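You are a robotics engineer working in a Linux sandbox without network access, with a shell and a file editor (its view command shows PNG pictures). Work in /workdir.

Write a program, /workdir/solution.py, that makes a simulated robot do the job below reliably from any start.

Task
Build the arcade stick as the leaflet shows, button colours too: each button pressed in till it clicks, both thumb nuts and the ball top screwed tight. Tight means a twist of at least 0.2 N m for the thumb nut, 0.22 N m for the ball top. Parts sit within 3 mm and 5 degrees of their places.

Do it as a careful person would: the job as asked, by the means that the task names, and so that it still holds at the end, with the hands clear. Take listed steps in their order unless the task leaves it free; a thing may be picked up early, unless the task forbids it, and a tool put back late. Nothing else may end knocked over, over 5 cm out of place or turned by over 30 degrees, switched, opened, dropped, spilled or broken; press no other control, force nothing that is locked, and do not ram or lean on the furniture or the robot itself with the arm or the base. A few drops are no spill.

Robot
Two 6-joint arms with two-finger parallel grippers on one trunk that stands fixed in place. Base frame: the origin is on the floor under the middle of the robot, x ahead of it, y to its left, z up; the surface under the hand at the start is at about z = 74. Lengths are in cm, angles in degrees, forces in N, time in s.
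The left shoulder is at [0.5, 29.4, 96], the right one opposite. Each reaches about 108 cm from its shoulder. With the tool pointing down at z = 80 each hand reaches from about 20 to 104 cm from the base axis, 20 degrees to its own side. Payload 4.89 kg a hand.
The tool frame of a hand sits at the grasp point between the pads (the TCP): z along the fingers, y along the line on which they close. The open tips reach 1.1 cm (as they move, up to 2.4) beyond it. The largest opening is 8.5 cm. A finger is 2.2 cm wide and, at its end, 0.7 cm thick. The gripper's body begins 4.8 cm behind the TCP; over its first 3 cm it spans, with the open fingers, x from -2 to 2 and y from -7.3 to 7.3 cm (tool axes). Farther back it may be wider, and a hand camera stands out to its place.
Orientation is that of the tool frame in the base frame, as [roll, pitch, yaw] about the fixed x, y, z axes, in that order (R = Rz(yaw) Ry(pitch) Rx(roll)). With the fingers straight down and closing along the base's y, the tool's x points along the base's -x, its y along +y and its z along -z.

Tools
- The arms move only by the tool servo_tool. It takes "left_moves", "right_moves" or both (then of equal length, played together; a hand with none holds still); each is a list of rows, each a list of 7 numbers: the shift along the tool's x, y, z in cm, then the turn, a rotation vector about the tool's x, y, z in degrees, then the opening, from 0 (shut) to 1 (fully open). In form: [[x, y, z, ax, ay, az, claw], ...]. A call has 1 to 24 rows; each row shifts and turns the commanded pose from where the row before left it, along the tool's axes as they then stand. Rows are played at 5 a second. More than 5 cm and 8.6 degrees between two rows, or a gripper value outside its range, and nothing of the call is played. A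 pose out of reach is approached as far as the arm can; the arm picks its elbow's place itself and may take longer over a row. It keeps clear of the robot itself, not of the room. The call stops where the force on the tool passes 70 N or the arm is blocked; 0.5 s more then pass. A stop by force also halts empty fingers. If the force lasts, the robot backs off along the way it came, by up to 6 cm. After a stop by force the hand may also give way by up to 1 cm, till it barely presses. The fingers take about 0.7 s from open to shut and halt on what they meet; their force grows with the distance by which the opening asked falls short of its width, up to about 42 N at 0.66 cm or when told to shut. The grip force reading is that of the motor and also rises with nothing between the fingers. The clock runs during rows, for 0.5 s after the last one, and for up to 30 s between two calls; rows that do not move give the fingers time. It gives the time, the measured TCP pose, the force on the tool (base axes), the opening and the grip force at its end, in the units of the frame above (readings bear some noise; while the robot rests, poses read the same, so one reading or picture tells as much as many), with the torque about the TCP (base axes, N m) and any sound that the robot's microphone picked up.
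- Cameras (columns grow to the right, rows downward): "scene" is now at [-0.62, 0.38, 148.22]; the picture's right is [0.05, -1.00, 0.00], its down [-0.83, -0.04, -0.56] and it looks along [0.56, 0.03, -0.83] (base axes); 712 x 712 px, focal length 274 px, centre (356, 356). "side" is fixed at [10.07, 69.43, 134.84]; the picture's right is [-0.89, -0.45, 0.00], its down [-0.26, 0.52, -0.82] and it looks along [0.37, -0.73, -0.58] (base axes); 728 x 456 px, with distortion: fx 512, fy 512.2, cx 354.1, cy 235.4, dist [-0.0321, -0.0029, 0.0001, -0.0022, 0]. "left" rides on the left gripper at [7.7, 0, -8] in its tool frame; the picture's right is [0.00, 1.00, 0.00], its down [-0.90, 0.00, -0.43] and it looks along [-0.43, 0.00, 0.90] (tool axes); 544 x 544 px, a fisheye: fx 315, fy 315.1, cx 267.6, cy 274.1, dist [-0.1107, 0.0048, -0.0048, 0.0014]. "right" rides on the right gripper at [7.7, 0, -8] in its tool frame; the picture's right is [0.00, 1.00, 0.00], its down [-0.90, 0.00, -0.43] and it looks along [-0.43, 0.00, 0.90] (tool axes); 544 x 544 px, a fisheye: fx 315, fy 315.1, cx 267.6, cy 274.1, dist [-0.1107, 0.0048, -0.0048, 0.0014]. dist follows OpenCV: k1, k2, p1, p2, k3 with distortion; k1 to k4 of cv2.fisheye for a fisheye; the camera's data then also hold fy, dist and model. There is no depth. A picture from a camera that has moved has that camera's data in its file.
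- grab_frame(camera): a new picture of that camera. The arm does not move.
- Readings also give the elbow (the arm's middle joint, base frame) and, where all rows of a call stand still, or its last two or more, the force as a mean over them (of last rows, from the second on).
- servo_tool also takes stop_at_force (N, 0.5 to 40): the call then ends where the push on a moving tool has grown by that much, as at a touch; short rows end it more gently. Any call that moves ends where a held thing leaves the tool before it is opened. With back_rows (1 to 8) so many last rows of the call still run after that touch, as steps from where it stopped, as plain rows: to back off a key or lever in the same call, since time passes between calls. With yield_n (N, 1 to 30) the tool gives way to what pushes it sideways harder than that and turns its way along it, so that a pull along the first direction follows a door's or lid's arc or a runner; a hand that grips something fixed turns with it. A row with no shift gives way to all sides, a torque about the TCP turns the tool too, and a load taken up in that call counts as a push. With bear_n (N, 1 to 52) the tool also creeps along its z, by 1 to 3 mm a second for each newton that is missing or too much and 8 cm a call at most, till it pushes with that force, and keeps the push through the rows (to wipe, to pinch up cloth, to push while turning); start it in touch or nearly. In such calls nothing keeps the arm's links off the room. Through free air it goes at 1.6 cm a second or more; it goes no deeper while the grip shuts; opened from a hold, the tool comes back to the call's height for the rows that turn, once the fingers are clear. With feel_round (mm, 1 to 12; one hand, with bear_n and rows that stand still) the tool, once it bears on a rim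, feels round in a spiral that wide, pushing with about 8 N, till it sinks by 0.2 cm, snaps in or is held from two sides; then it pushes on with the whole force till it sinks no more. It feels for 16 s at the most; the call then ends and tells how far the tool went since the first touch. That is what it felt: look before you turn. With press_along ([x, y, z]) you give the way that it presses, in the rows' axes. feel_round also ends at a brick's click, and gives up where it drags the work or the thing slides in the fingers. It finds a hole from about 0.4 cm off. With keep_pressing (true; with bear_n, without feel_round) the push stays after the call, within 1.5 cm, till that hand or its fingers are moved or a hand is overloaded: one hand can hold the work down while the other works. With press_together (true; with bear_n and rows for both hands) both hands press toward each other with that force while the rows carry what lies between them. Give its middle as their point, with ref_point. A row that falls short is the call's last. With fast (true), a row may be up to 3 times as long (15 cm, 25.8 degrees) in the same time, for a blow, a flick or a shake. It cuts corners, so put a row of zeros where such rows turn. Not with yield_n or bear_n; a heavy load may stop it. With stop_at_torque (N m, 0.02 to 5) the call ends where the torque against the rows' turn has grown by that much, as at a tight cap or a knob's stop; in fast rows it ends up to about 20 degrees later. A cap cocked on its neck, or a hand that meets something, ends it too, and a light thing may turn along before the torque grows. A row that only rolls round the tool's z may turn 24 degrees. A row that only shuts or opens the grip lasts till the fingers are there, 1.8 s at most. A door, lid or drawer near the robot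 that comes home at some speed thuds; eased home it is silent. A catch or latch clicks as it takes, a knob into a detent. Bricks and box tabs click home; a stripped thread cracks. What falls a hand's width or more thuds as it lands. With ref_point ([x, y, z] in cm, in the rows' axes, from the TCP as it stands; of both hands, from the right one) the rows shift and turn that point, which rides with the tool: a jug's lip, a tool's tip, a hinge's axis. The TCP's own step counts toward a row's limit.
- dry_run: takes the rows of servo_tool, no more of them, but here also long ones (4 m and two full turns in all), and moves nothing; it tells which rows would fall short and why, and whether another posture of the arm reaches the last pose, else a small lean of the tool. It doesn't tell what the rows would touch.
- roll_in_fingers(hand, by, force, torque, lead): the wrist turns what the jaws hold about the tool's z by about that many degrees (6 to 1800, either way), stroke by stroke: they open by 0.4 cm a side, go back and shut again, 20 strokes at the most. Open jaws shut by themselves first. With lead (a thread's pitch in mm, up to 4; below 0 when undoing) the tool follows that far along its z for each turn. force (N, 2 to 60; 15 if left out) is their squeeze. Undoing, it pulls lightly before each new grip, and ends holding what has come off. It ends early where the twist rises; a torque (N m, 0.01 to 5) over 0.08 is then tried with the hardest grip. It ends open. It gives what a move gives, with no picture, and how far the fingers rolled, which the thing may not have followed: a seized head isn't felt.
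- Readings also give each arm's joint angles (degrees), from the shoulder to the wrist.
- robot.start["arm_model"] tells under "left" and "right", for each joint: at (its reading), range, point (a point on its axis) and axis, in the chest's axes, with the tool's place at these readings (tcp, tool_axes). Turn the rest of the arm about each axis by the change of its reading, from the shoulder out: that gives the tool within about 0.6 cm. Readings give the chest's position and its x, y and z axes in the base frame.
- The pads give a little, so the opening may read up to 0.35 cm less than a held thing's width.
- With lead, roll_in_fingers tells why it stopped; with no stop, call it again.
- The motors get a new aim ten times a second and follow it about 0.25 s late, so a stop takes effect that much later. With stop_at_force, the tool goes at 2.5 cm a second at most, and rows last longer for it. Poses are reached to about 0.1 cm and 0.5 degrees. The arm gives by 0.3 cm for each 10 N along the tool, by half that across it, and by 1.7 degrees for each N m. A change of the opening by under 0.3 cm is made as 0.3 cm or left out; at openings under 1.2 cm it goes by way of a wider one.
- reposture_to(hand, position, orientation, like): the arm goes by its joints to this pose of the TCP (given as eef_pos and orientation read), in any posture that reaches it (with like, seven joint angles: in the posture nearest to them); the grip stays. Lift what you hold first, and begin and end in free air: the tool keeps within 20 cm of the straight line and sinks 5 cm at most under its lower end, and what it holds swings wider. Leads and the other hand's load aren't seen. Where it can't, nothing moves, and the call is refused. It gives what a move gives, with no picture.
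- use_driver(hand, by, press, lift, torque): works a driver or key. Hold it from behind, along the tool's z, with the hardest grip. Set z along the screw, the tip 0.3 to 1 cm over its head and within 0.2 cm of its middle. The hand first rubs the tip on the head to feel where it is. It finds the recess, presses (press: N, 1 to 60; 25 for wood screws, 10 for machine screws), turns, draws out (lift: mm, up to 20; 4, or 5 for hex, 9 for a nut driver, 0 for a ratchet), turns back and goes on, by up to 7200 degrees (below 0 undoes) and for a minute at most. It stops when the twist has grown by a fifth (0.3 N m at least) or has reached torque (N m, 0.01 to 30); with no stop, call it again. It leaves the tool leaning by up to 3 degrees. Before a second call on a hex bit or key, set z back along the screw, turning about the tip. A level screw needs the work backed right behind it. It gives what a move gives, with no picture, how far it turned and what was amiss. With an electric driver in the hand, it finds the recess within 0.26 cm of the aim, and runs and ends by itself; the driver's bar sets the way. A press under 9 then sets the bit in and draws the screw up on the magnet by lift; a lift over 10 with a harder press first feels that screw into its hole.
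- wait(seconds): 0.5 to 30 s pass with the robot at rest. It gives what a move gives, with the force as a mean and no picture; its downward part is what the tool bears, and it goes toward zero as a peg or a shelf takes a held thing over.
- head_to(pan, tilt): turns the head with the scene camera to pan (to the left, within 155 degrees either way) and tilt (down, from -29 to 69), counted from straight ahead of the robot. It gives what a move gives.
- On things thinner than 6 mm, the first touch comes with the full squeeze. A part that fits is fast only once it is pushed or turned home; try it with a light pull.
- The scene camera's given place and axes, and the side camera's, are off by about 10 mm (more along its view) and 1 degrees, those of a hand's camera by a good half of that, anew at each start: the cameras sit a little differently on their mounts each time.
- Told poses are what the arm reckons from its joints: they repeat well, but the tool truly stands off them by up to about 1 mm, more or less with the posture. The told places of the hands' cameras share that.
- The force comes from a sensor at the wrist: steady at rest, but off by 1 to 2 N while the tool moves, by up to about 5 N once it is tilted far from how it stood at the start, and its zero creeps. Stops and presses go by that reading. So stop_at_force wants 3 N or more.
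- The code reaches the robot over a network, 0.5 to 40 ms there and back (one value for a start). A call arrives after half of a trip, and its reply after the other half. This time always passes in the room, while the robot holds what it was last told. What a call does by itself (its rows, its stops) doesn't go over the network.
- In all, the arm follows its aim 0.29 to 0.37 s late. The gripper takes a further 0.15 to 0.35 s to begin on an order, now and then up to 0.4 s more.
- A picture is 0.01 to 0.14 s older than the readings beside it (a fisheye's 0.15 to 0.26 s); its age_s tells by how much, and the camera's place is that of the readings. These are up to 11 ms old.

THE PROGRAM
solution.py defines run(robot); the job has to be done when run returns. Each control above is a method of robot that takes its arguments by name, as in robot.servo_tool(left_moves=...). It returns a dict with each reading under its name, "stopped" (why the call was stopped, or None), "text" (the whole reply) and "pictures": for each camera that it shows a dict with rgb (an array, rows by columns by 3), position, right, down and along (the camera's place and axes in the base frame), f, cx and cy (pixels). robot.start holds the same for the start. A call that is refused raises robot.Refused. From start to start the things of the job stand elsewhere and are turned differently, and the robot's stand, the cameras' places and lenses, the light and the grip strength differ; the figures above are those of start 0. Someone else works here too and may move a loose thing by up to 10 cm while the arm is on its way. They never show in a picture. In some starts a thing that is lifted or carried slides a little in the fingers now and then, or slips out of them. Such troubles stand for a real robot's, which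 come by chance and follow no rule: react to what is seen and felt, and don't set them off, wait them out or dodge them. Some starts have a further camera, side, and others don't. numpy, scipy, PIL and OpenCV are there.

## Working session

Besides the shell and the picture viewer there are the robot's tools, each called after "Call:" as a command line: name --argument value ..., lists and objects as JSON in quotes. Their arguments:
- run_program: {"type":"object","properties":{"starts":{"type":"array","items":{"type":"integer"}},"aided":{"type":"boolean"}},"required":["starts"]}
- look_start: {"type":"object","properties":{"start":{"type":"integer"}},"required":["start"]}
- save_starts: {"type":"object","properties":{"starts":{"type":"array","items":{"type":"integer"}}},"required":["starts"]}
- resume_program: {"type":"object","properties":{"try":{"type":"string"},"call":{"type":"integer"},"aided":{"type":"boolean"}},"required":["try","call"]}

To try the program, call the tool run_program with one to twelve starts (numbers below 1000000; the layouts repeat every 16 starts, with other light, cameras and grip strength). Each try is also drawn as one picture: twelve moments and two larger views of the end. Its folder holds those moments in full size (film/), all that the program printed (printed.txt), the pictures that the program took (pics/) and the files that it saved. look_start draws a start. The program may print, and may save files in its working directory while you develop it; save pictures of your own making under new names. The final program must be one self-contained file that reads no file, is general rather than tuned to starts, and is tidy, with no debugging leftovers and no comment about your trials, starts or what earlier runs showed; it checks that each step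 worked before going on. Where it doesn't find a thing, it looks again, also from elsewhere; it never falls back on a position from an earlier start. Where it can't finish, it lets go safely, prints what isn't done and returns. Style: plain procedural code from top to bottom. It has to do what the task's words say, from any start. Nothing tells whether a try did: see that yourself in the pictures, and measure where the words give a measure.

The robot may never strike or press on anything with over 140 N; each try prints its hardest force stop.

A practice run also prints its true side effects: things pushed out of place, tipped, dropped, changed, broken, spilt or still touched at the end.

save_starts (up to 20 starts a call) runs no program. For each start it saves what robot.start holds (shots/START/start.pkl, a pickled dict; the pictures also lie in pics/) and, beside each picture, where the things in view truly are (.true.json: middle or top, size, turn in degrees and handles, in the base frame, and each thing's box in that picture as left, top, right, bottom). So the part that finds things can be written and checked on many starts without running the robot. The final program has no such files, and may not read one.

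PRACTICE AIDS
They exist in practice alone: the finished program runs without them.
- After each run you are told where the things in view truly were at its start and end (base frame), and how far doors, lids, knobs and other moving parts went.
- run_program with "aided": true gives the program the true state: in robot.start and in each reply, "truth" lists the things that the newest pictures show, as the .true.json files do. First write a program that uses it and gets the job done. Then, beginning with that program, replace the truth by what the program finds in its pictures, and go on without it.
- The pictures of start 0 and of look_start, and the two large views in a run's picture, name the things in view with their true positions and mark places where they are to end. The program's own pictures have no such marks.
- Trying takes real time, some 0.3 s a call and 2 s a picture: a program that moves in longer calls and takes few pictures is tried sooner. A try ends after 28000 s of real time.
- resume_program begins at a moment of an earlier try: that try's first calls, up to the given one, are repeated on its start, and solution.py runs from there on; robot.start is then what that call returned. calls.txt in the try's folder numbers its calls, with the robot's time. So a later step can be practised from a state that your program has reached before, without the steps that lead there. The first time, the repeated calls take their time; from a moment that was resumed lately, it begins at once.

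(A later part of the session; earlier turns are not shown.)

```bash
cd /workdir; cat src/50_bench.py src/60_handle.py
```

```text
# ---------------------------------------------------------------- what lies where

WRIST_BOXES = np.array([((-4.3, -4.5, -30.0), (4.3, 4.5, -7.8)), ((2.0, -2.5, -10.5), (9.7, 2.5, -6.5))])
LEAFLET_SLOPE = 0.53
SURVEYS = [[(-14, -13), (5, -13), (26, -13), (28, 11), (4, 12)],
           [(16, 4), (34, 6), (34, -14), (16, -14), (-3, -14), (-26, -12), (-26, 10), (-8, 10), (2, 2)]]
LEFT_PLACES = [(-20, -14), (-3, -16), (12, -14), (-28, -4), (-24, 8), (14, 2)]


def new_bench():
    """blobs are the patches of colour seen so far, fitted what stands on the panel, ruled_out the
    places already looked at in vain, and hints the places to look at first. started tells that the
    present step's part has been left at its place."""
    fitted = [SimpleNamespace(place=stud, radius=0.4, top=1.2) for stud in STUDS]
    return SimpleNamespace(case=None, panel=None, closed=False, fitted=fitted, shaft=LEVER_PLACE, blobs=[],
                           ruled_out=[], hints=[], started=False, leaflet=np.empty((0, 3)), snags=np.empty((0, 3)))


def facing(bench):
    """The tool's yaw with the camera toward the front of the case."""
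    return heading(bench.case.rot[:, 1])


def post(place, bottom, top, radius):
    return np.vstack([circle(place[0], place[1], z, r, 0)[::2, :3]
                      for z in np.arange(top, bottom, -0.9) for r in (radius, radius / 2)])


def obstacles(arm, bench):
    """Points on everything that the hand has to keep clear of."""
    case = [rectangle(0, 0, z, *CASE_HALF, 0, 0.5)[:, :3] for z in np.arange(0, -CASE_HEIGHT, -0.9)]
    case += [post(thing.place, 0, thing.top, thing.radius) for thing in bench.fitted]
    case += [post(place, -CASE_HEIGHT, -1.5, 0.45) for place in TRAY_HANDLES]
    points = [(np.vstack(case) + PANEL_THICKNESS * UP) @ bench.case.rot.T + bench.case.pos, bench.leaflet, bench.snags]
    if not bench.closed and not (arm.held and arm.held.shape is PANEL):
        points.append(PANEL.outline[:, :3] @ bench.panel.rot.T + bench.panel.pos)
    return np.vstack(points + [post(blob.pos, arm.tray - 0.5, arm.tray + 3, min(blob.radius + 0.1, 1.75))
                               for blob in bench.blobs if not over_case(bench, blob.pos)])


def room(points, tool, gap):
    """How far the hand stays from the nearest of the points; below 0 it hits one."""
    local = seen_from(tool, points[np.linalg.norm(points - tool.pos, axis=1) < 24])
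    boxes = np.vstack([hand_boxes(gap), WRIST_BOXES])
    beyond = np.maximum(boxes.min(1)[:, None] - local, local - boxes.max(1)[:, None])
    return (np.linalg.norm(np.maximum(beyond, 0), axis=2) + np.minimum(beyond.max(2), 0)).min(initial=10)


def off_the_wall(bench, tool):
    """Whether the forearm keeps clear of the wall at the table's right end."""
    return seen_from(bench.case, point_of(tool, 0, 0, -24))[0] < 50


def over_case(bench, pos, margin=0.0):
    return np.all(np.abs(seen_from(bench.case, pos)[..., :2]) < np.add(CASE_HALF, margin), axis=-1)


def find_leaflet(views, bench, cell=0.3):
    """Points on the leaflet: the leaning plane behind the case on which the views agree."""
    def on_plane(x, foot, height):
        local = np.stack([x, foot + LEAFLET_SLOPE * height, height - CASE_HEIGHT - TRAY_THICKNESS], -1)
        return local @ bench.case.rot.T + bench.case.pos

    xs, feet, agreement = np.arange(-40, 40, cell), np.arange(9, 26, 0.4), []
    x, height = np.meshgrid(xs, np.arange(3.5, 17, cell))
    for foot in feet:
        prints = []
        for view in views:
            pixels = project(view, on_plane(x, foot, height))
            grey = sample(view.rgb, pixels).mean(2)
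            fine = cv2.GaussianBlur(grey, (0, 0), 0.8) - cv2.GaussianBlur(grey, (0, 0), 3)
            prints.append(fine / np.sqrt(cv2.GaussianBlur(fine ** 2, (0, 0), 3) + 16) * in_picture(view, pixels))
        agreement.append((np.sum(prints, 0) ** 2 - np.sum(np.square(prints), 0)).mean(0) / 2)
    agreement = np.minimum(cv2.blur(np.array(agreement), (9, 1)), 1.0) - 0.35
    found = []
    for middle in feet[8:-8]:
        for slope in np.arange(-0.26, 0.27, 0.02):
            line = middle + slope * xs
            total = np.cumsum(agreement[np.abs(line - feet[:, None]).argmin(0), np.arange(len(xs))])
            last = (total - np.minimum.accumulate(total)).argmax()
            first = total[:last + 1].argmin()
            found.append((total[last] - total[first], middle, slope, xs[first], xs[last]))
    _, middle, slope, left, right = max(found)
    if right - left < 15:
        middle, slope, left, right = 12.0, 0.0, -25.0, 25.0     # not seen: keep off the whole back
    x, height = np.meshgrid(np.arange(right + 1, min(left, right - 44) - 1, -0.8), np.arange(0, 28, 0.8))
    return on_plane(x, middle + slope * x - 0.4, height).reshape(-1, 3)


def note_blobs(arm, bench, view):
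    """Adds the view's patches of colour that may be loose parts on the table or on the panel."""
    level, top = arm.tray + 1.5, bench.case.pos[2] + 1.2
    for blob in find_blobs(view, np.array([*view.tool.pos[:2], level]), 21):
        sight = blob.pos + np.linspace(0, 1, 30)[:, None] * (view.pos - blob.pos)
        x, y, _ = seen_from(bench.case, blob.pos)
        if not (abs(x) < 48 and -28.5 < y < 26) or np.any(level_distance(bench.leaflet, blob.pos) < 1):
            continue
        if not np.any(over_case(bench, sight, 0.4) & (sight[:, 2] < top)):
            if bench.closed or np.any(np.abs(seen_from(bench.panel, blob.pos)[:2]) > np.add(CASE_HALF, 0.8)):
                bench.blobs.append(blob)
        elif bench.closed:
            blob.pos = on_level(view, project(view, blob.pos), top)
            local = seen_from(bench.case, blob.pos)[:2]
            if over_case(bench, blob.pos) and all(level_distance(local, thing.place) > 1.8 for thing in bench.fitted):
                bench.blobs.append(blob)


def forget_blobs(bench, pos, radius):
    bench.blobs = [blob for blob in bench.blobs if level_distance(blob.pos, pos) > radius]


def survey(arm, bench, stations, turn=0):
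    bench.blobs, bench.ruled_out, views = [], [], []
    for x, y in stations:
        target = pose(point_of(bench.case, x, y, 14), tool_rotation(facing(bench) + turn))
        if reaches(arm, target):
            travel(arm, target, target.pos[2], gap=FULL_GAP)
            views.append(look(arm))
    if not len(bench.leaflet):
        bench.leaflet = find_leaflet(views, bench)
    for view in views:
        note_blobs(arm, bench, view)


def stations_over(arm, place, height, turns):
    """Poses over a place, or as near it as the arm gets, with the wrist turned by these angles."""
    for shift in (0, 2, 4, 6, 9, -3, -6, -9):
        over = np.array([*(place[:2] + shift * unit(unit(place[:2] - arm.base) + [1, 0])), arm.tray + height])
        yaws = sorted(natural_yaw(arm, over) + np.array(turns), key=lambda yaw: abs(yaw - yaw_and_lean(arm, arm.aim)[0]))
        stations = [pose(over, tool_rotation(yaw)) for yaw in yaws]
        if reaches(arm, *stations):
            return stations
    return []


def look_closely(arm, bench, place):
    """Two views of a place from different sides."""
    views = []
    for station in stations_over(arm, place, CRUISE + 1.5 * over_case(bench, place), (-35, 35)):
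        travel(arm, station, station.pos[2], gap=FULL_GAP)
        views.append(look(arm))
    forget_blobs(bench, place, 7.5)
    known = bench.blobs
    bench.blobs = []
    for view in views:
        note_blobs(arm, bench, view)
    bench.blobs = known + [blob for blob in bench.blobs if level_distance(blob.pos, place) < 13]
    return views


def likely_places(bench, shape, colour):
    """Where the part may lie, the likeliest place first."""
    tint = {"black": ("black", "grey"), "yellow": ("yellow", "white") if shape is NUT else ("yellow",)}.get(colour, (colour,))
    blobs = [blob for blob in bench.blobs if blob.colour in tint]
    places = []
    for blob in blobs:
        mates = [mate for mate in blobs if level_distance(mate.pos, blob.pos) < 1.5]
        weights = [np.exp(-((mate.radius - 0.93 * shape.radius) / 0.3) ** 2) / (1 if mate.colour == tint[0] else 2) + 0.02
                   for mate in mates]
        pos = np.average([mate.pos for mate in mates], axis=0, weights=weights)
        x, y, _ = seen_from(bench.case, pos)
        off_tray = max(0, abs(x) - 38, y - 13, -y - 24)
        places.append((max(weights) * min(len(mates), 3) ** 0.5 / (1 + off_tray / 2 + 3 * over_case(bench, pos)), pos))
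    return [pos for _, pos in sorted(places, key=lambda place: -place[0])
            if all(level_distance(pos, other) > 1.7 or seen not in (shape.name + colour, "")
                   for other, seen in bench.ruled_out)]


def is_fitted(bench, part):
    local = seen_from(bench.panel, part.pos)
    return any(level_distance(local, thing.place) < 0.6 and abs(thing.radius - part.shape.radius) < 0.01
               for thing in bench.fitted)


def find_round(arm, bench, shape, colour):
    """Looks for the part at the likely places, and surveys the table anew when they run out."""
    for stations, turn in [(None, 0), (SURVEYS[0], 0), (SURVEYS[1], 0), (SURVEYS[0] + SURVEYS[1], 50)]:
        if stations:
            survey(arm, bench, stations, turn)
        for _ in range(6):
            places = [bench.hints.pop()] if bench.hints else likely_places(bench, shape, colour)
            if not places:
                break
            views = look_closely(arm, bench, places[0])
            near = next((pos for pos in likely_places(bench, shape, colour) if level_distance(pos, places[0]) < 2.5), places[0])
            ground = bench.panel.pos[2] if over_case(bench, near) else arm.tray
            part = views and recognise(views, near, ground, colour, over_case(bench, near))
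            if part and part.shape is shape and part.colour == colour and not is_fitted(bench, part):
                settle(arm, bench, part, ground, views)
                return part
            bench.ruled_out += [(pos, shape.name + colour) for pos in (places[0], near)]
    require(False, f"no {colour} {shape.name} was found")


def settle(arm, bench, part, ground, views):
    """Completes a found part: the level of the ground round it, and which way a ball's hole faces."""
    lowest = part.pos[2] - resting_height(part.shape, part.rot[:, 2])
    levels = [ground] if over_case(bench, part.pos) else [ground, ground - TRAY_THICKNESS, ground + part.shape.stand]
    foot = min(levels, key=lambda level: abs(level - lowest))
    part.ground = min(ground, foot)
    if abs(foot - lowest) < 0.25:
        part.pos[2] += foot - lowest
    forget_blobs(bench, part.pos, max(part.shape.radius, part.shape.half) + 0.5)
    if part.shape is BALL:
        hole = find_hole(arm, bench, part, views)
        part.rot = np.eye(3) if hole is None else rotation(swing(UP, -hole))


def find_hole(arm, bench, ball, views):
    """Looks for the ball's hole from above, then from all sides; unseen, it faces down."""
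    holes = [hole for hole in (hole_in_ball(view, ball) for view in views) if hole is not None]
    points = obstacles(arm, bench)
    for turn in (-120, -40, 40, 120):
        station = viewpoint(ball.pos, 19, natural_yaw(arm, ball.pos) + turn, -22)
        if not holes and room(points, station, FULL_GAP) > 1 and off_the_wall(bench, station) and reaches(arm, station):
            travel(arm, station, arm.tray + CRUISE)
            holes = [hole for hole in [hole_in_ball(look(arm), ball)] if hole is not None]
    return unit(np.sum(holes, 0)) if holes else None


def find_in_view(arm, shape, places, height, yaw, barred=None):
    """Looks for a flat part from over each place in turn, and returns it once it is right below."""
    places = [np.array(place[:2], float) for place in places]
    for _ in range(len(places) + 4):
        if not places:
            break
        place = places.pop(0)
        for station in stations_over(arm, place, height, [wrap(yaw - natural_yaw(arm, place))]):
            travel(arm, station, station.pos[2], gap=FULL_GAP)
            view = look(arm)
            middle = pose(on_level(view, view.centre, arm.tray + shape.height), np.eye(3))
            part = find_flat([view], shape, middle, 6 + 0.7 * height, barred=barred)
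            if part and level_distance(part.pos, place) < 0.5 * height - 2:
                return part
            if part:
                places.insert(0, part.pos[:2])
    require(False, f"the {shape.name} was not found")


def find_fallen(arm, bench, shape):
    """Looks where a flat part has left the fingers, if it has; there it may lie tilted on other things."""
    if not bench.hints:
        return None
    place = bench.hints.pop()
    views = look_closely(arm, bench, place)
    for tilt in (0, 10, 20, 30) if views else ():
        planes = [pose([*place[:2], arm.tray + shape.height + lift], rotation(spin(azimuth) @ [tilt, 0, 0]))
                  for lift in (0, 1.5, 3, 4.5) for azimuth in range(0, 360, 45 if tilt else 360)]
        fits = [find_flat(views, shape, plane, 11) for plane in planes]
        fits = [fit for fit in fits if fit and fit.pos[2] > arm.tray + shape.height - 1]
        if fits:
            return max(fits, key=lambda fit: fit.support)
    return None


# ---------------------------------------------------------------- taking, carrying, putting down

LEAN_DOWN, LEAN_UP = -30, 60                  # the pitches between which the hand clears the tray


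def grip_option(tool, width, cost=0.0, end=None):
    """A way to take a part. end is the tool's pitch for setting it down, if that is to follow."""
    return SimpleNamespace(pos=tool.pos, rot=tool.rot, width=width, cost=cost, end=end)


def approach(arm, tool):
    return at_height(tool, max(arm.tray + CRUISE - 1, tool.pos[2] + 5))


def choose_grip(arm, bench, options):
    """The grip and the opening that keep the hand clearest of everything else."""
    points = obstacles(arm, bench)

    def merit(choice):
        tool, gap = choice
        turn = abs(yaw_and_lean(arm, tool)[0] - natural_yaw(arm, tool.pos))
        clear = room(points, tool, gap)
        return min(clear, 0.7) - 1.5 * (clear < 0.05) - 3 * (turn > 160) - turn / 600 - tool.cost + 0.4 * (gap - tool.width)

    choices = [(tool, tool.width + extra) for tool in options if off_the_wall(bench, tool) for extra in (1.4, 0.7)]
    for tool, gap in sorted(choices, key=merit, reverse=True):
        if reaches(arm, approach(arm, tool), tool):
            return tool, gap
    require(False, "the part is out of reach")


def grasp(arm, bench, shape, part, tool, gap, hang):
    """Lowers the open fingers round the part and shuts them. hang is how far the part or the
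    fingers reach below the TCP."""
    travel(arm, approach(arm, tool), arm.tray + CRUISE - 1, gap=gap)
    if feel_down(arm, tool.pos[2], 5, 0.5) > tool.pos[2] + 0.35:
        tips = [point_of(tool_pose(arm), x, side * (gap / 2 + 0.4), tip_reach(gap)) for x in (-1, 0, 1) for side in (-1, 1)]
        bench.snags = np.vstack([bench.snags, tips])
        require(False, f"a finger met something beside the {shape.name}")
    shut = set_gap(arm, 0)
    require(abs(shut - tool.width) < 0.4, f"the fingers did not shut on the {shape.name}")
    bench.snags = np.empty((0, 3))
    grip = compose(inverse(tool_pose(arm)), part)
    arm.held = SimpleNamespace(pos=grip.pos, rot=grip.rot, shape=shape, width=shut, gap=gap, hang=hang, home=arm.aim)
    away = min((part.pos - point_of(bench.case, *handle) for handle in TRAY_HANDLES), key=np.linalg.norm) * [1, 1, 0]
    if np.linalg.norm(away) < tool.width / 2 + 1.2 and shape is not PANEL:
        move(arm, pose(arm.aim.pos + 0.2 * UP + 0.8 * unit(away), arm.aim.rot))


def carry(arm, bench, target):
    """Takes the held part to a tool pose, just over whatever is on the way."""
    points, way = obstacles(arm, bench), np.linspace(arm.aim.pos, target.pos, 25)
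    spread = 14 if arm.held.shape is PANEL else 5.5
    below = points[(level_distance(points[:, None], way).min(1) < spread) & (points[:, 2] < arm.tray + 9.5)]
    travel(arm, target, below[:, 2].max(initial=arm.tray + 2) + 1.5 + arm.held.hang, step=3.0)


def release(arm, gap):
    """Opens the fingers and lifts the hand straight off."""
    arm.held = None
    set_gap(arm, gap)
    move(arm, at_height(arm.aim, max(arm.tray + CRUISE, arm.aim.pos[2] + 4)))


def put_down(arm, bench):
    """Sets the held part down at its home."""
    home = arm.held.home
    carry(arm, bench, at_height(home, home.pos[2] + 1.5))
    feel_down(arm, home.pos[2] - 0.9, 3, 0.2)
    bench.hints = [compose(tool_pose(arm), arm.held).pos]
    release(arm, arm.held.gap)


def grip_at(part, rot, depth, floor):
    """The tool pose with the finger tips this far beyond the part's middle, but over the floor."""
    tip = tip_reach(2 * part.shape.radius)
    tool = pose(part.pos - (tip - depth) * rot[:, 2], rot)
    corners = [point_of(tool, x, y * (part.shape.radius + 1.3), tip) for x in (-1.12, 1.12) for y in (-1, 1)]
    return at_height(tool, tool.pos[2] + max(0, floor - min(corner[2] for corner in corners)))


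def work_spot(arm, bench):
    """A free place on the tray before the case, where the hand can lean both ways along its front."""
    points, choices = obstacles(arm, bench), []
    for x, y, turn in product(range(10, -14, -2), (-16, -17.5, -14.5), (90, -90)):
        spot, yaw = point_of(bench.case, x, y, -CASE_HEIGHT), facing(bench) + turn
        rots = [tool_rotation(yaw, pitch) for pitch in (LEAN_DOWN, 0, LEAN_UP)]
        tools = [pose(spot + 1.4 * UP - 2 * rot[:, 2], rot) for rot in rots]
        clear = min([1.2, level_distance(points, spot).min() - 3] + [room(points, tool, 4.8) for tool in tools])
        choices.append((clear, spot, yaw, tools))
    for _, spot, yaw, tools in sorted(choices, key=lambda choice: -choice[0]):
        if reaches(arm, *[at_height(tool, arm.tray + CRUISE + 1) for tool in tools], tools[-1]):
            return spot, yaw
    require(False, "there is no place to set a part down")


def resting_pose(held, rot, spot):
    """The tool pose, turned as rot, in which the held round part rests at the spot."""
    middle = spot + resting_height(held.shape, (rot @ held.rot)[:, 2]) * UP
    return pose(middle - rot @ held.pos, rot)


def set_home_upright(arm, bench):
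    """Makes the work spot the place where the held round part is to be set down, upright."""
    spot, yaw = work_spot(arm, bench)
    lean = swing((tool_rotation(yaw) @ arm.held.rot)[:, 2], UP)
    arm.held.home = resting_pose(arm.held, rotation(unit(lean) * min(np.linalg.norm(lean), 35)) @ tool_rotation(yaw), spot)


def stand_up(arm, bench, part):
    """Takes a part that is tilted, lying or hard to reach to the work spot and turns it toward upright
    on the way. Where the hand has no room to lean, the part is only laid there, ready for the next turn."""
    axis, tilt, width = part.rot[:, 2], tilt_of(part), 2 * part.shape.radius
    floor = max(part.ground, arm.tray if tilt < 55 else 0) + 0.12
    options = []
    if tilt < 24:
        for yaw, pitch in product(range(0, 360, 15), (0, 18)):
            grip = grip_at(part, rotation(swing(UP, axis)) @ tool_rotation(yaw, pitch), max(part.shape.depth, 0.2), floor)
            options.append(grip_option(grip, width, pitch / 40, pitch))
    else:
        turn = min(90, tilt if tilt < 105 else tilt - 90)
        shallow = max(floor, point_of(part, 0, 0, part.shape.waist)[2] - 0.35)
        for side, (lowest, cost) in product((1, -1), [(floor, 0.0), (shallow, 0.8)]):
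            yaw = heading(-side * axis)
            first = min(0, max(LEAN_DOWN, 50 - turn)) if side > 0 else 0
            if LEAN_DOWN <= first + side * turn <= LEAN_UP:
                grip = grip_at(part, tool_rotation(yaw, first), 0.45 if first + side * turn > 45 else 0.7, lowest)
                options.append(grip_option(grip, width, cost, first + side * turn))
            for pitch in (0, 18, -18):
                options.append(grip_option(grip_at(part, tool_rotation(yaw, pitch), 0.7, lowest), width,
                                           cost + (1.0 if tilt > 45 else 0.3) + abs(pitch) / 40, pitch))
    tool, gap = choose_grip(arm, bench, options)
    grasp(arm, bench, part.shape, part, tool, gap, 4.3)
    spot, yaw = work_spot(arm, bench)
    if (tool_rotation(0, tool.end) @ arm.held.rot)[0, 2] > 0.3:     # lay its top toward the camera's side
        yaw -= 180
    arm.held.home = resting_pose(arm.held, tool_rotation(yaw, tool.end), spot)
    put_down(arm, bench)


def fetch_round(arm, bench, shape, colour):
    """Finds the part, stands it up if need be, and takes it upright."""
    for _ in range(5):
        part = find_round(arm, bench, shape, colour)
        grip = pose(part.pos + UP, tool_rotation(natural_yaw(arm, part.pos)))
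        if tilt_of(part) < 1 and reaches(arm, approach(arm, grip), grip):
            break
        stand_up(arm, bench, part)
    require(tilt_of(part) < 1, f"the {shape.name} would not stand up")
    floor = part.ground + (-0.1 if shape is WASHER else 0.12)
    tool, gap = choose_grip(arm, bench, [grip_option(grip_at(part, tool_rotation(yaw), shape.depth, floor), 2 * shape.radius)
                                         for yaw in range(0, 360, 10)])
    hang = max(tool.pos[2] - part.pos[2] + shape.half, tip_reach(2 * shape.radius))
    grasp(arm, bench, shape, part, tool, gap, hang)
    arm.held.pos[1] = 0
    if abs(part.ground - arm.tray) > 0.3:
        set_home_upright(arm, bench)


def flat_grips(shape, part):
    """The ways to take the lever unit or the board. By the ends of its long header, the board can
    only be set down elsewhere."""
    if shape is LEVER:
        grips = [((0, 0, -1.4), turn, 5.3, 0) for turn in (0, 90, 180, 270)]
    else:
        grips = [((x, 0, 0), turn, 3.6, abs(x) / 8) for x in (0, -0.8, 0.8, -1.6, 1.6) for turn in (0, 180)]
        grips += [((0, y, 0.2), turn, 5.46, 1.0) for y in (-0.5, -1.4) for turn in (90, 270)]
    options = []
    for (tips, turn, width, cost), pitch in product(grips, (0, 15, -15)):
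        rot = tool_rotation(turn, pitch)
        grip = pose(tips + abs(pitch) / 60 * UP - tip_reach(width) * rot[:, 2], rot)
        options.append(grip_option(compose(part, grip), width, cost + abs(pitch) / 5, pitch if cost >= 1 else None))
    return options


def fetch_flat(arm, bench, shape, near):
    """Finds the lever unit or the board, first near this place before the case, and takes it."""
    for _ in range(3):
        places = [point_of(bench.case, x, y) for x, y in [near] + LEFT_PLACES]
        part = (find_fallen(arm, bench, shape)
                or find_in_view(arm, shape, places, CRUISE + 1, facing(bench), lambda pos: over_case(bench, pos)))
        part = fit_flat(look_closely(arm, bench, part.pos), shape, part, [0.4, 0.4, 0.3, 3, 3, 3])
        require(part.support > shape.least - 0.1, f"the {shape.name} has been moved")
        bench.blobs = [blob for blob in bench.blobs if np.any(np.abs(seen_from(part, blob.pos)[:2]) > shape.size + 0.7)]
        if tilt_of(part) < 3:
            part = level_pose(part, part.pos[2])
        tool, gap = choose_grip(arm, bench, flat_grips(shape, part))
        grasp(arm, bench, shape, part, tool, gap, tool.pos[2] - part.pos[2] + shape.height)
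        if tool.end is None:
            return
        spot, yaw = work_spot(arm, bench)
        rot = tool_rotation(yaw, tool.end)
        arm.held.home = pose(spot + shape.height * UP - rot @ arm.held.pos, rot)
        put_down(arm, bench)
    require(False, f"the {shape.name} is hemmed in")


def held_over(arm, frame):
    """The tool pose that brings the held part into this pose."""
    return compose(frame, inverse(arm.held))


def insert(arm, goal, enough, force, spiral, touch=3):
    """Lowers the held part to the goal. If it stops above enough, the hand pushes, and then feels for
    the way in. Both are heights of the part. Returns the height that it reached."""
    drop = -(arm.aim.rot @ arm.held.pos)[2]
    height = feel_down(arm, goal + drop, touch, 0.2) - drop
    for options in ({}, {"feel_round": spiral}):
        if height > enough:
            height = press(arm, force, **options) - drop
    require(height < enough, f"the {arm.held.shape.name} did not go in")
    if height < goal - 0.3:
        move(arm, at_height(arm.aim, goal + drop))
    return height
```

```bash
cd /workdir; cat src/70_steps.py src/90_run.py src/dev_hooks.py tmp/inject.py tmp/plan2.py
```

```text
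# ---------------------------------------------------------------- the steps of the leaflet

def note_fitted(bench, place, radius, top):
    bench.fitted.append(SimpleNamespace(place=place, radius=radius, top=top))


def get_bearings(arm, bench):
    """Finds the panel and the case, and calibrates the hand's camera on the panel."""
    places = [(52, 26), (52, 4), (52, -8), (68, 16), (38, 16)]
    bench.panel = calibrate(arm, find_in_view(arm, PANEL, places, HIGH, 0))
    arm.tray = bench.panel.pos[2] - PANEL_ON_RAILS
    case = find_in_view(arm, CASE, places[1:] + places[:1], HIGH, 0)
    case = find_in_view(arm, CASE, [case.pos], CRUISE + 7, heading(case.rot[:, 1]))
    bench.case = level_pose(case, arm.tray + CASE_HEIGHT)


def see_case(arm, bench, view):
    covered = [(LEVER_PLACE, 4)]                        # the lever unit hides its frame
    fit = fit_flat([view], CASE, bench.case, [0.3, 0.3, 0.08, 0.2, 0.2, 1], covered=covered)
    if fit.support < 0.45:
        fit = find_flat([view], CASE, bench.case, 11, range(-30, 31, 3), covered)
    require(fit, "the case is not where it was")
    bench.case = level_pose(fit, fit.pos[2])


def fit_held(view, edges_of, expected, pivot, turns, contrast):
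    """The pose of a held part: as expected, slid down in the fingers or swung round the line between
    them, which lies pivot over its frame."""
    fits = [fit_edges([view], edges_of, at_height(expected, expected.pos[2] - slide), [0.05, 0.05, 0.2, *turns],
                      (6, 4, 3, 2, 2), contrast) for slide in (0.3, 0.6, 0.9, 1.2)]
    fits = [fit for fit in fits if expected.pos[2] - fit.pos[2] > 0.2]
    fits.append(fit_edges([view], edges_of, expected, [0.2, 0.2, 0.08, *turns], (9, 6, 4, 3, 2, 2), contrast))
    for angle in (-42, -28, -14, 14, 28, 42):
        turn = rotation(angle * view.tool.rot[:, 1])
        start = pose(expected.pos + pivot * (UP - turn[:, 2]), turn @ expected.rot)
        fits.append(fit_edges([view], edges_of, start, [0.2, 0.2, 0.1, 6, 6, turns[2]], (6, 4, 3, 2, 2), contrast))
    return max(fits, key=lambda fit: fit.support - 0.1 * (tilt_of(fit) > 5))


def see_held_flat(arm, view):
    """Measures how the flat part sits in the fingers."""
    shape, expected = arm.held.shape, compose(view.tool, arm.held)
    if shape is PANEL:
        fit = find_flat([view], PANEL, expected, 1.5, range(-10, 11, 2))
    else:
        fit = fit_held(view, flat_edges(shape), expected, 0, [1.5, 1.5, 1], 8)
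    require(fit and fit.support > 0.5 and tilt_of(fit) < 12, f"the {shape.name} has shifted in the fingers")
    grip = compose(inverse(view.tool), fit)
    arm.held.pos, arm.held.rot = grip.pos, grip.rot


def mount_in_case(arm, bench, shape):
    """Step 2: the lever unit into its frame, or the board onto its pins."""
    place, seat = (LEVER_PLACE, -0.88) if shape is LEVER else (BOARD_PLACE, -3.33)
    fetch_flat(arm, bench, shape, (place[0] - 1.5, -16))
    turn = heading(bench.case.rot.T @ tool_rotation(facing(bench)) @ arm.held.rot[:, 0])

    def seated(lift):
        return compose(bench.case, pose([*place, seat + lift], spin(90 * round(turn / 90) if shape is LEVER else 0)))

    carry(arm, bench, held_over(arm, seated(2.2)))
    for lift in (2.2, 1.4):
        view = look(arm)
        see_case(arm, bench, view)
        see_held_flat(arm, view)
        move(arm, held_over(arm, seated(lift - 0.2)))
    insert(arm, seated(-0.3).pos[2], seated(0.25).pos[2], 8, 2.5)
    press(arm, 10)
    release(arm, arm.held.width + 1.0)
    move(arm, at_height(arm.aim, arm.tray + CRUISE + 0.5), gap=FULL_GAP)
    view = look(arm)
    see_case(arm, bench, view)
    fit = fit_flat([view], shape, seated(0), [0.3, 0.3, 0.2, 2, 2, 2])
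    require(fit.support > 0.6 and np.linalg.norm(fit.pos - seated(0).pos) < 0.3, f"the {shape.name} is not seated")
    if shape is LEVER:
        bench.shaft = seen_from(bench.case, fit.pos)[:2]
        note_fitted(bench, LEVER_PLACE, 0.7, 3.7)


def mount_panel(arm, bench):
    """Step 3. The fingers go into two of its holes and pinch what lies between them."""
    grips = [pose([2, 0.7, 1.15], tool_rotation(turn)) for turn in (100.4, -79.6)]

    def seated(lift):
        return pose(bench.case.pos + (PANEL_THICKNESS + lift) * UP, bench.case.rot)

    def turn_needed(grip):
        tools = [compose(frame, grip) for frame in (bench.panel, bench.case)]
        return max(abs(yaw_and_lean(arm, tool)[0] - natural_yaw(arm, tool.pos)) for tool in tools)

    grip = min(grips, key=turn_needed)
    panel = find_fallen(arm, bench, PANEL)
    if not panel or level_distance(panel.pos, bench.case.pos) > 20:
        travel(arm, compose(seated(6), grip), arm.tray + CRUISE, gap=FULL_GAP)
        see_case(arm, bench, look(arm))
    if not panel:
        tool = compose(bench.panel, grip)
        places = [tool.pos] + [point_of(bench.case, x, y) for x, y in LEFT_PLACES]
        panel = bench.panel = find_in_view(arm, PANEL, places, CRUISE, heading(-tool.rot[:, 0]))
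    grasp(arm, bench, PANEL, panel, grip_option(compose(panel, grip), 4.85), 7.0, 2.2)
    arm.held.home = held_over(arm, bench.panel)
    move(arm, at_height(arm.aim, arm.aim.pos[2] + 3), step=1.5)
    see_held_flat(arm, look(arm))
    carry(arm, bench, held_over(arm, seated(5)))
    for lift in (2.4, 1.9):
        see_held_flat(arm, look(arm))
        move(arm, held_over(arm, seated(lift)), step=1.5)
    insert(arm, seated(-0.3).pos[2], seated(0.25).pos[2], 8, 2)
    press(arm, 8)
    see_held_flat(arm, look(arm))
    panel = compose(tool_pose(arm), arm.held)
    require(abs(panel.pos[2] - seated(0).pos[2]) < 0.25 and tilt_of(panel) < 1.2, "the top panel is not down on the case")
    release(arm, 6.8)
    bench.panel, bench.closed = level_pose(panel, panel.pos[2]), True


def take_over(arm, bench):
    """The second arm calibrates its camera on the closed case and surveys the loose parts."""
    travel(arm, pose(bench.panel.pos + 14 * UP, tool_rotation(facing(bench))), arm.tray + HIGH, gap=FULL_GAP)
    panel = calibrate(arm, bench.panel)
    require(tilt_of(panel) < 1.2, "the top panel is not level")
    arm.tray = panel.pos[2] - PANEL_THICKNESS - CASE_HEIGHT
    set_panel(bench, panel)
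    survey(arm, bench, SURVEYS[0])


def set_panel(bench, fit):
    bench.panel = level_pose(fit, fit.pos[2])
    bench.case = level_pose(fit, fit.pos[2] - PANEL_THICKNESS)


def see_panel(arm, bench, views):
    covered = [(thing.place, thing.radius + 0.1) for thing in bench.fitted]
    start = level_pose(bench.panel, arm.tray + CASE_HEIGHT + PANEL_THICKNESS)
    fit = fit_flat(views, PANEL, start, [0.3, 0.3, 0.08, 0.2, 0.2, 1], covered=covered)
    if fit.support < 0.5:
        fit = find_flat(views, PANEL, start, 11, range(-30, 31, 3), covered)
    require(fit, "the case is not where it was")
    set_panel(bench, fit)


def see_on_panel(arm, bench, shape, place, height):
    """Looks at an upright part that should have its middle this high over a place of the panel."""
    views = look_closely(arm, bench, point_of(bench.panel, *place))
    see_panel(arm, bench, views)
    fit = fit_edges(views, round_edges(shape), pose(point_of(bench.panel, *place, height), np.eye(3)),
                    [0.2, 0.2, 0.02 if shape is SHAFT else 0.2, 0, 0, 0], (5, 4, 3, 2, 2), 6)
    fit.pos = seen_from(bench.panel, fit.pos)
    return fit


def line_up(arm, bench, place, height):
    """Brings the held round part exactly over a place of the panel, its middle at this height.
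    One picture shows both, so the errors of the arm and of the camera cancel."""
    held, rot = arm.held, tool_rotation(facing(bench))
    carry(arm, bench, pose(point_of(bench.panel, *place, height + 0.8) - rot @ held.pos, rot))
    view = look(arm)
    see_panel(arm, bench, [view])
    expected = pose(compose(view.tool, held).pos, np.eye(3))
    fit = fit_held(view, round_edges(held.shape), expected, held.shape.waist, [4, 4, 0], 5)
    if fit.support > 0.42:
        held.pos = seen_from(view.tool, fit.pos)
        if tilt_of(fit) > (6 if fit.support > 0.5 else 12) and held.shape is not BALL:
            held.rot = view.tool.rot.T @ fit.rot
            set_home_upright(arm, bench)
            require(False, f"the {held.shape.name} sits askew in the fingers")
    move(arm, pose(point_of(bench.panel, *place, height) - arm.aim.rot @ held.pos, arm.aim.rot))


def screw_on(arm, bench, shape, colour, place, caught, home, torque):
    """Sets a threaded part on its stud and turns it tight. caught and home are the heights of its
    middle over the panel when it sits on the stud's tip and when it is screwed down."""
    fetch_round(arm, bench, shape, colour)
    line_up(arm, bench, place, caught + 0.9)
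    level = bench.panel.pos[2]
    insert(arm, level + caught - 0.4, level + caught + 0.2, 6, 2)
    press(arm, 6)
    arm.held = None
    for _ in range(5):
        arm.reply = arm.robot.roll_in_fingers(hand=arm.side, by=1800, force=15, torque=torque, lead=1.0)
        arm.aim = tool_pose(arm)
        arm.claw = reading(arm, "finger_gap") / FULL_GAP
        if "stopped:" in arm.reply["text"]:
            break
    tight = "torque asked for" in arm.reply["text"]
    bench.hints = [arm.aim.pos]
    release(arm, 2 * shape.radius + 1.2)
    require(tight, f"the {shape.name} did not get tight")
    move(arm, pose(arm.aim.pos, tool_rotation(facing(bench))))
    top = point_of(bench.panel, *place, home + shape.profile[-1, 0])
    off = touch_height(arm, top, 1.0) - top[2]
    move(arm, at_height(arm.aim, arm.aim.pos[2] + 3))
    require(abs(off) < 0.25, f"the {shape.name} is not screwed home")
    note_fitted(bench, place, shape.radius, home + shape.profile[-1, 0])


def press_button(arm, bench, place, height, forces):
    """Presses on a button till it clicks. Returns how far its top stays over this height."""
    top = point_of(bench.panel, *place, height)
    move(arm, at_height(arm.aim, max(arm.aim.pos[2], top[2] + tip_reach(0) + 2.2)))
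    off = touch_height(arm, top, 1.6) - top[2]
    for force in forces if -0.3 < off < 1.0 else ():
        off = press(arm, force) - tip_reach(0) - top[2]
        if "snap" in arm.reply["text"] or "click" in arm.reply["text"]:
            break
    move(arm, at_height(arm.aim, arm.aim.pos[2] + 2.5))
    return off


def press_all_buttons(arm, bench):
    """Makes sure that the work on its neighbours has loosened no button."""
    for button in bench.fitted:
        if any(button.place == place for _, place in BUTTONS):
            require(abs(press_button(arm, bench, button.place, button.top, [28])) < 0.2, "a button has come out")
    arm.popped = False


def mount_button(arm, bench, colour, place):
    """Steps 5 to 7: starts the button in its hole, lets it drop and presses it till it clicks."""
    shape = BIG_BUTTON if HOLE_RADIUS[colour] > 1.3 else SMALL_BUTTON
    if not bench.started:
        fetch_round(arm, bench, shape, colour)
        line_up(arm, bench, place, shape.half + 0.9)
        insert(arm, bench.panel.pos[2] + shape.half - 0.6, bench.panel.pos[2] + shape.half - 0.4, 3, 3, touch=8)
        arm.held, bench.started = None, True
        set_gap(arm, 2 * shape.radius + 0.8)
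    bench.hints = [point_of(bench.panel, *place)]
    off = press_button(arm, bench, place, BUTTON_TOP, (14, 28, 40))
    bench.started = abs(off) < 0.2
    require(bench.started, "the button did not click in")
    if arm.popped:
        press_all_buttons(arm, bench)
    note_fitted(bench, place, shape.radius, BUTTON_TOP)


def mount_sleeve(arm, bench):
    """Step 8."""
    shaft = see_on_panel(arm, bench, SHAFT, bench.shaft, 1.85)
    if shaft.support > SHAFT.least:
        bench.shaft = shaft.pos[:2]
    fetch_round(arm, bench, SLEEVE, "black")
    line_up(arm, bench, bench.shaft, 5.7)
    level = bench.panel.pos[2]
    insert(arm, level + 1.1, level + 3.0, 6, 2)
    release(arm, 2.6)
    sleeve = see_on_panel(arm, bench, SLEEVE, bench.shaft, 1.1)
    require(sleeve.support > 0.35 and abs(sleeve.pos[2] - 1.1) < 0.3, "the sleeve is not down on the shaft")


def mount_washer(arm, bench):
    """Step 9."""
    sleeve = see_on_panel(arm, bench, SLEEVE, bench.shaft, 1.1)
    place = sleeve.pos[:2] if sleeve.support > 0.35 else bench.shaft
    fetch_round(arm, bench, WASHER, "black")
    line_up(arm, bench, place, 4.3)
    level = bench.panel.pos[2]
    insert(arm, level + 0.65, level + 1.8, 4, 1.5)
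    release(arm, 4.9)
    washer = see_on_panel(arm, bench, WASHER, place, 0.1)
    require(washer.support > 0.45 and washer.pos[2] < 0.35, "the washer is not down on the panel")
    note_fitted(bench, LEVER_PLACE, WASHER.radius, 0.2)


def park(arm, bench):
    place = point_of(bench.case, -46 if arm.side == "left" else 30, -8, HIGH - CASE_HEIGHT)
    travel(arm, pose(place, tool_rotation(facing(bench))), place[2], gap=FULL_GAP)


def recover(arm, bench):
    """Puts back what the hand holds, as a last resort right below, and lifts the open hand."""
    for attempt in range(4):
        try:
            if arm.held and attempt < 2:
                put_down(arm, bench)
                return
            if arm.held:
                feel_down(arm, arm.tray + 1.5, 4, 0.4)
            bench.hints = bench.hints or [arm.aim.pos]
            if arm.held or arm.aim.pos[2] < arm.tray + CRUISE - 0.5:
                release(arm, min(FULL_GAP, max(arm.claw * FULL_GAP, reading(arm, "finger_gap") + 0.7)))
            return
        except (RuntimeError, arm.robot.Refused) as trouble:
            print(f"While clearing the hand: {trouble}")


def run(robot):
    left, right, bench = new_arm(robot, "left"), new_arm(robot, "right"), new_bench()
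    steps = [("find the case and the top panel", left, get_bearings, ()),
             ("lever unit", left, mount_in_case, (LEVER,)),
             ("encoder board", left, mount_in_case, (BOARD,)),
             ("top panel", left, mount_panel, ()),
             ("clear the way", left, park, ()),
             ("find the small parts", right, take_over, ())]
    steps += [("thumb nut", right, screw_on, (NUT, "yellow", stud, 1.3, 0.7, 0.28)) for stud in STUDS]
    steps += [(f"{colour} button", right, mount_button, (colour, place)) for colour, place in BUTTONS]
    steps += [("check the buttons", right, press_all_buttons, ()),
              ("shaft sleeve", right, mount_sleeve, ()),
              ("dust washer", right, mount_washer, ()),
              ("ball top", right, lambda arm, _: screw_on(arm, bench, BALL, "red", bench.shaft, 5.0, 4.3, 0.3), ()),
              ("clear the way", right, park, ())]
    for number, (name, arm, step, details) in enumerate(steps):
        bench.hints, bench.started = [], False
        for _ in range(5):
            try:
                step(arm, bench, *details)
                break
            except (RuntimeError, robot.Refused) as trouble:
                print(f"{name}: {trouble}")
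                recover(arm, bench)
        else:
            print("Not done:", ", ".join(later[0] for later in steps[number:]))
            return
    print("The arcade stick is built.")


# ================================================================ development hooks
import json as _json, sys as _sys, time as _time, pickle as _pickle
cv2.setNumThreads(1)
_STD=('eef_pos','orientation','contact_force','torque','finger_gap','finger_force','joint angles','elbow','chest','head pan','joints allow','mean force')
_LOG=[]; _N={'call':0,'pic':0,'t':0,'truth':{}, 't0':_time.time()}
def dlog(*a):
    if not _LOG: _LOG.append(open('log.txt','a'))
    _print(*a,file=_LOG[0],flush=True)
def fp(p):
    if p is None: return 'None'
    s='%s rv%s'%(np.round(p.pos,2).tolist(),np.round(rotation_vector(p.rot),1).tolist())
    if hasattr(p,'support'): s+=' sup %.2f n%d'%(p.support,p.count)
    return s
def _stack():
    f=_sys._getframe(2);n=[]
    while f and f.f_code.co_name!='run':
        if f.f_code.co_name not in('play','<listcomp>','<genexpr>','wrapped','inner'): n.append(f.f_code.co_name)
        f=f.f_back
    return '<'.join(n[:3])
class _Proxy:
    def __init__(s,robot): s._r=robot; s.start=robot.start; s.Refused=robot.Refused; _truth(robot.start)
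    def __getattr__(s,name):
        fn=getattr(s._r,name)
        def wrapped(**k):
            _N['call']+=1
            try: r=fn(**k)
            except Exception as e:
                dlog('#%d'%_N['call'],name,'RAISED',repr(e)[:300]); raise
            _N['last']=r
            if name=='dry_run': ('short' in r['text'] or _N['call']<4) and dlog('#%d'%_N['call'],'dry',_stack(),r['text'][:130].replace('\n',' | ')); return r
            if name!='grab_frame':
                h=k.get('hand') or ('left' if 'left_moves' in k else 'right')
                extra=[l for l in r['text'].split('\n') if l.strip() and not l.startswith('t:') and not any(x in l.split(':')[0] for x in _STD)]
                ex=' | '.join(extra).replace('the force on the tool changed by as much as was asked; the commanded pose now lies on the row\'s line, as far along as the tool got','TOUCH')
                o={a:b for a,b in k.items() if not a.endswith('_moves') and a!='hand'}
                _N['t']=r['t']
                dlog('#%d %.0f/%.0f %s %s'%(_N['call'],r['t'],_time.time()-_N['t0'],h[0].upper(),_stack()),o or '',r[h+'_eef_pos'],r[h+'_orientation'],'F',r[h+'_contact_force'],'Tz',r[h+'_torque'][2],'g',r[h+'_finger_gap'],r[h+'_finger_force'],ex)
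            _truth(r)
            return r
        return wrapped
def _truth(r):
    new=[]
    for t in r.get('truth') or []:
        key=(t['name'],tuple(t['centre']),t['yaw'],t['tilt'])
        if key not in _N['truth']: _N['truth'][key]=1; new.append('%s %s y%.0f t%.0f'%(t['name'].replace(' arcade button',''),t['centre'],t['yaw'],t['tilt']))
    if new: dlog('      TRUTH','; '.join(new))
_look=look
def look(arm):
    v=_look(arm); _N['pic']+=1; v.id=_N['pic']
    d=dict(vars(v)); d['rgb']=None; d['mount']=arm.mount; d['side']=arm.side; d['tray']=arm.tray; d['truth']=_N['last'].get('truth'); d['where']=_stack()
    d={k:(vars(x) if isinstance(x,SimpleNamespace) else x) for k,x in d.items()}
    _pickle.dump(d,open('views.pk','ab'))
    dlog('#%d'%_N['call'],'    pic',v.id,d['where'])
    return v
def _logged(name,fmt,skip=()):
    fn=globals()[name]
    def inner(*a,**k):
        caller=_sys._getframe(1).f_code.co_name
        t=_time.process_time(); r=fn(*a,**k)
        if caller not in skip: dlog('        =',name,'<'+caller,fmt(r,a),'%.1fs'%(_time.process_time()-t))
        return r
    globals()[name]=inner
_logged('recognise',lambda r,a:'want %s near %s: '%(a[3],np.round(a[1][:2],1))+('None' if r is None else '%s %s %s tilt %.0f'%(r.colour,r.shape.name,fp(r),tilt_of(r))))
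_logged('find_flat',lambda r,a:a[1].name+' '+fp(r),('<listcomp>','find_fallen'))
_logged('find_fallen',lambda r,a:a[2].name+' '+fp(r))
_logged('fit_flat',lambda r,a:a[1].name+' '+fp(r)+' d%s'%np.round(r.pos-a[2].pos,2).tolist(),('<listcomp>','find_flat'))
_logged('fit_edges',lambda r,a:fp(r)+' d%s'%np.round(r.pos-a[2].pos,2).tolist(),('<listcomp>','fit_flat','fit_round','fit_held'))
_logged('fit_held',lambda r,a:fp(r)+' d%s'%np.round(r.pos-a[2].pos,2).tolist())
_logged('calibrate',lambda r,a:fp(r)+' mount %s'%np.round(a[0].mount,2).tolist())
_logged('choose_grip',lambda r,a:fp(r[0])+' gap %.1f room %.2f cost %.1f'%(r[1],room(obstacles(a[0],a[1]),*r),r[0].cost))
_logged('find_leaflet',lambda r,a:seen_from(a[1].case,r[[0,-1]]).round(1).tolist())
_logged('find_hole',lambda r,a:r)
_logged('work_spot',lambda r,a:r)
_logged('touch_height',lambda r,a:'%.2f off %.2f'%(r,r-a[1][2]))
_logged('insert',lambda r,a:'%.2f goal %.2f enough %.2f'%(r,a[1],a[2]))
def _snapped(name):
    fn=globals()[name]
    def inner(arm,bench,*a):
        _pickle.dump(dict(call=_N['call'],step=name,bench=bench,arm={k:v for k,v in vars(arm).items() if k not in('robot','reply')}),open('states.pk','ab'))
        dlog('#%d'%_N['call'],'STEP',name,[getattr(x,'name',x) for x in a[:3]])
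        return fn(arm,bench,*a)
    globals()[name]=inner
for _n in('mount_in_case','mount_panel','take_over','screw_on','mount_button','mount_sleeve','mount_washer'): _snapped(_n)
_print=print
def print(*a):
    dlog('!!!!',*a); _print('[#%d]'%_N['call'],*a)
_run=run
def run(robot):
    try: _run(_Proxy(robot))
    except Exception as e:
        import traceback; dlog(traceback.format_exc()); print('CRASH',repr(e)[:200])
    print('cpu %.0f s, real %.0f s'%(_time.process_time(),_time.time()-_N['t0']))


# ---- dev only: drops parts on purpose, to practise the recovery
_carry=carry; _I={}
def carry(arm,bench,target):
    name=arm.held.shape.name
    caller=_sys._getframe(1).f_code.co_name
    if _I['todo'].get(name,0)>0 and caller!='put_down' and _I['rng'].random()<_I['p'].get(name,1):
        _I['todo'][name]-=1
        real=globals()['play']
        def dropping(arm,poses,**o):
            globals()['play']=real
            k=int(_I['rng'].integers(min(3,len(poses)-2),len(poses)-1))
            rows=rows_for(arm.aim,(poses+[poses[-1]]*3)[:k+3],arm.claw)
            for r in rows[k:]: r[6]=min(1,(arm.held.width+1.0)/8.5)
            for i in range(0,len(rows),24): arm.reply=arm.robot.servo_tool(**{arm.side+'_moves':rows[i:i+24]})
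            arm.aim=(poses+[poses[-1]]*3)[k+2]
            print('DROP',name,k,len(poses),poses[k].pos.round(1))
            set_gap(arm,0); arm.held.width+=9
            check_grip(arm)
        globals()['play']=dropping
    return _carry(arm,bench,target)
_run2=run
def run(robot):
    _I['rng']=np.random.default_rng(int(abs(robot.start['pictures']['scene']['position'][0])*1e5)%100000)
    _I['todo'],_I['p']=plan(_I['rng'])
    _run2(robot)
def plan(rng):
    todo={'thumb nut':1,'small button':1,'button':2,'sleeve':1,'washer':1,'ball top':1}
    todo[['lever unit','encoder board','encoder board','top panel'][int(rng.integers(4))]]=1
    return todo,{'thumb nut':.3,'small button':.2,'button':.2,'sleeve':.5,'washer':.5,'ball top':.5}
```

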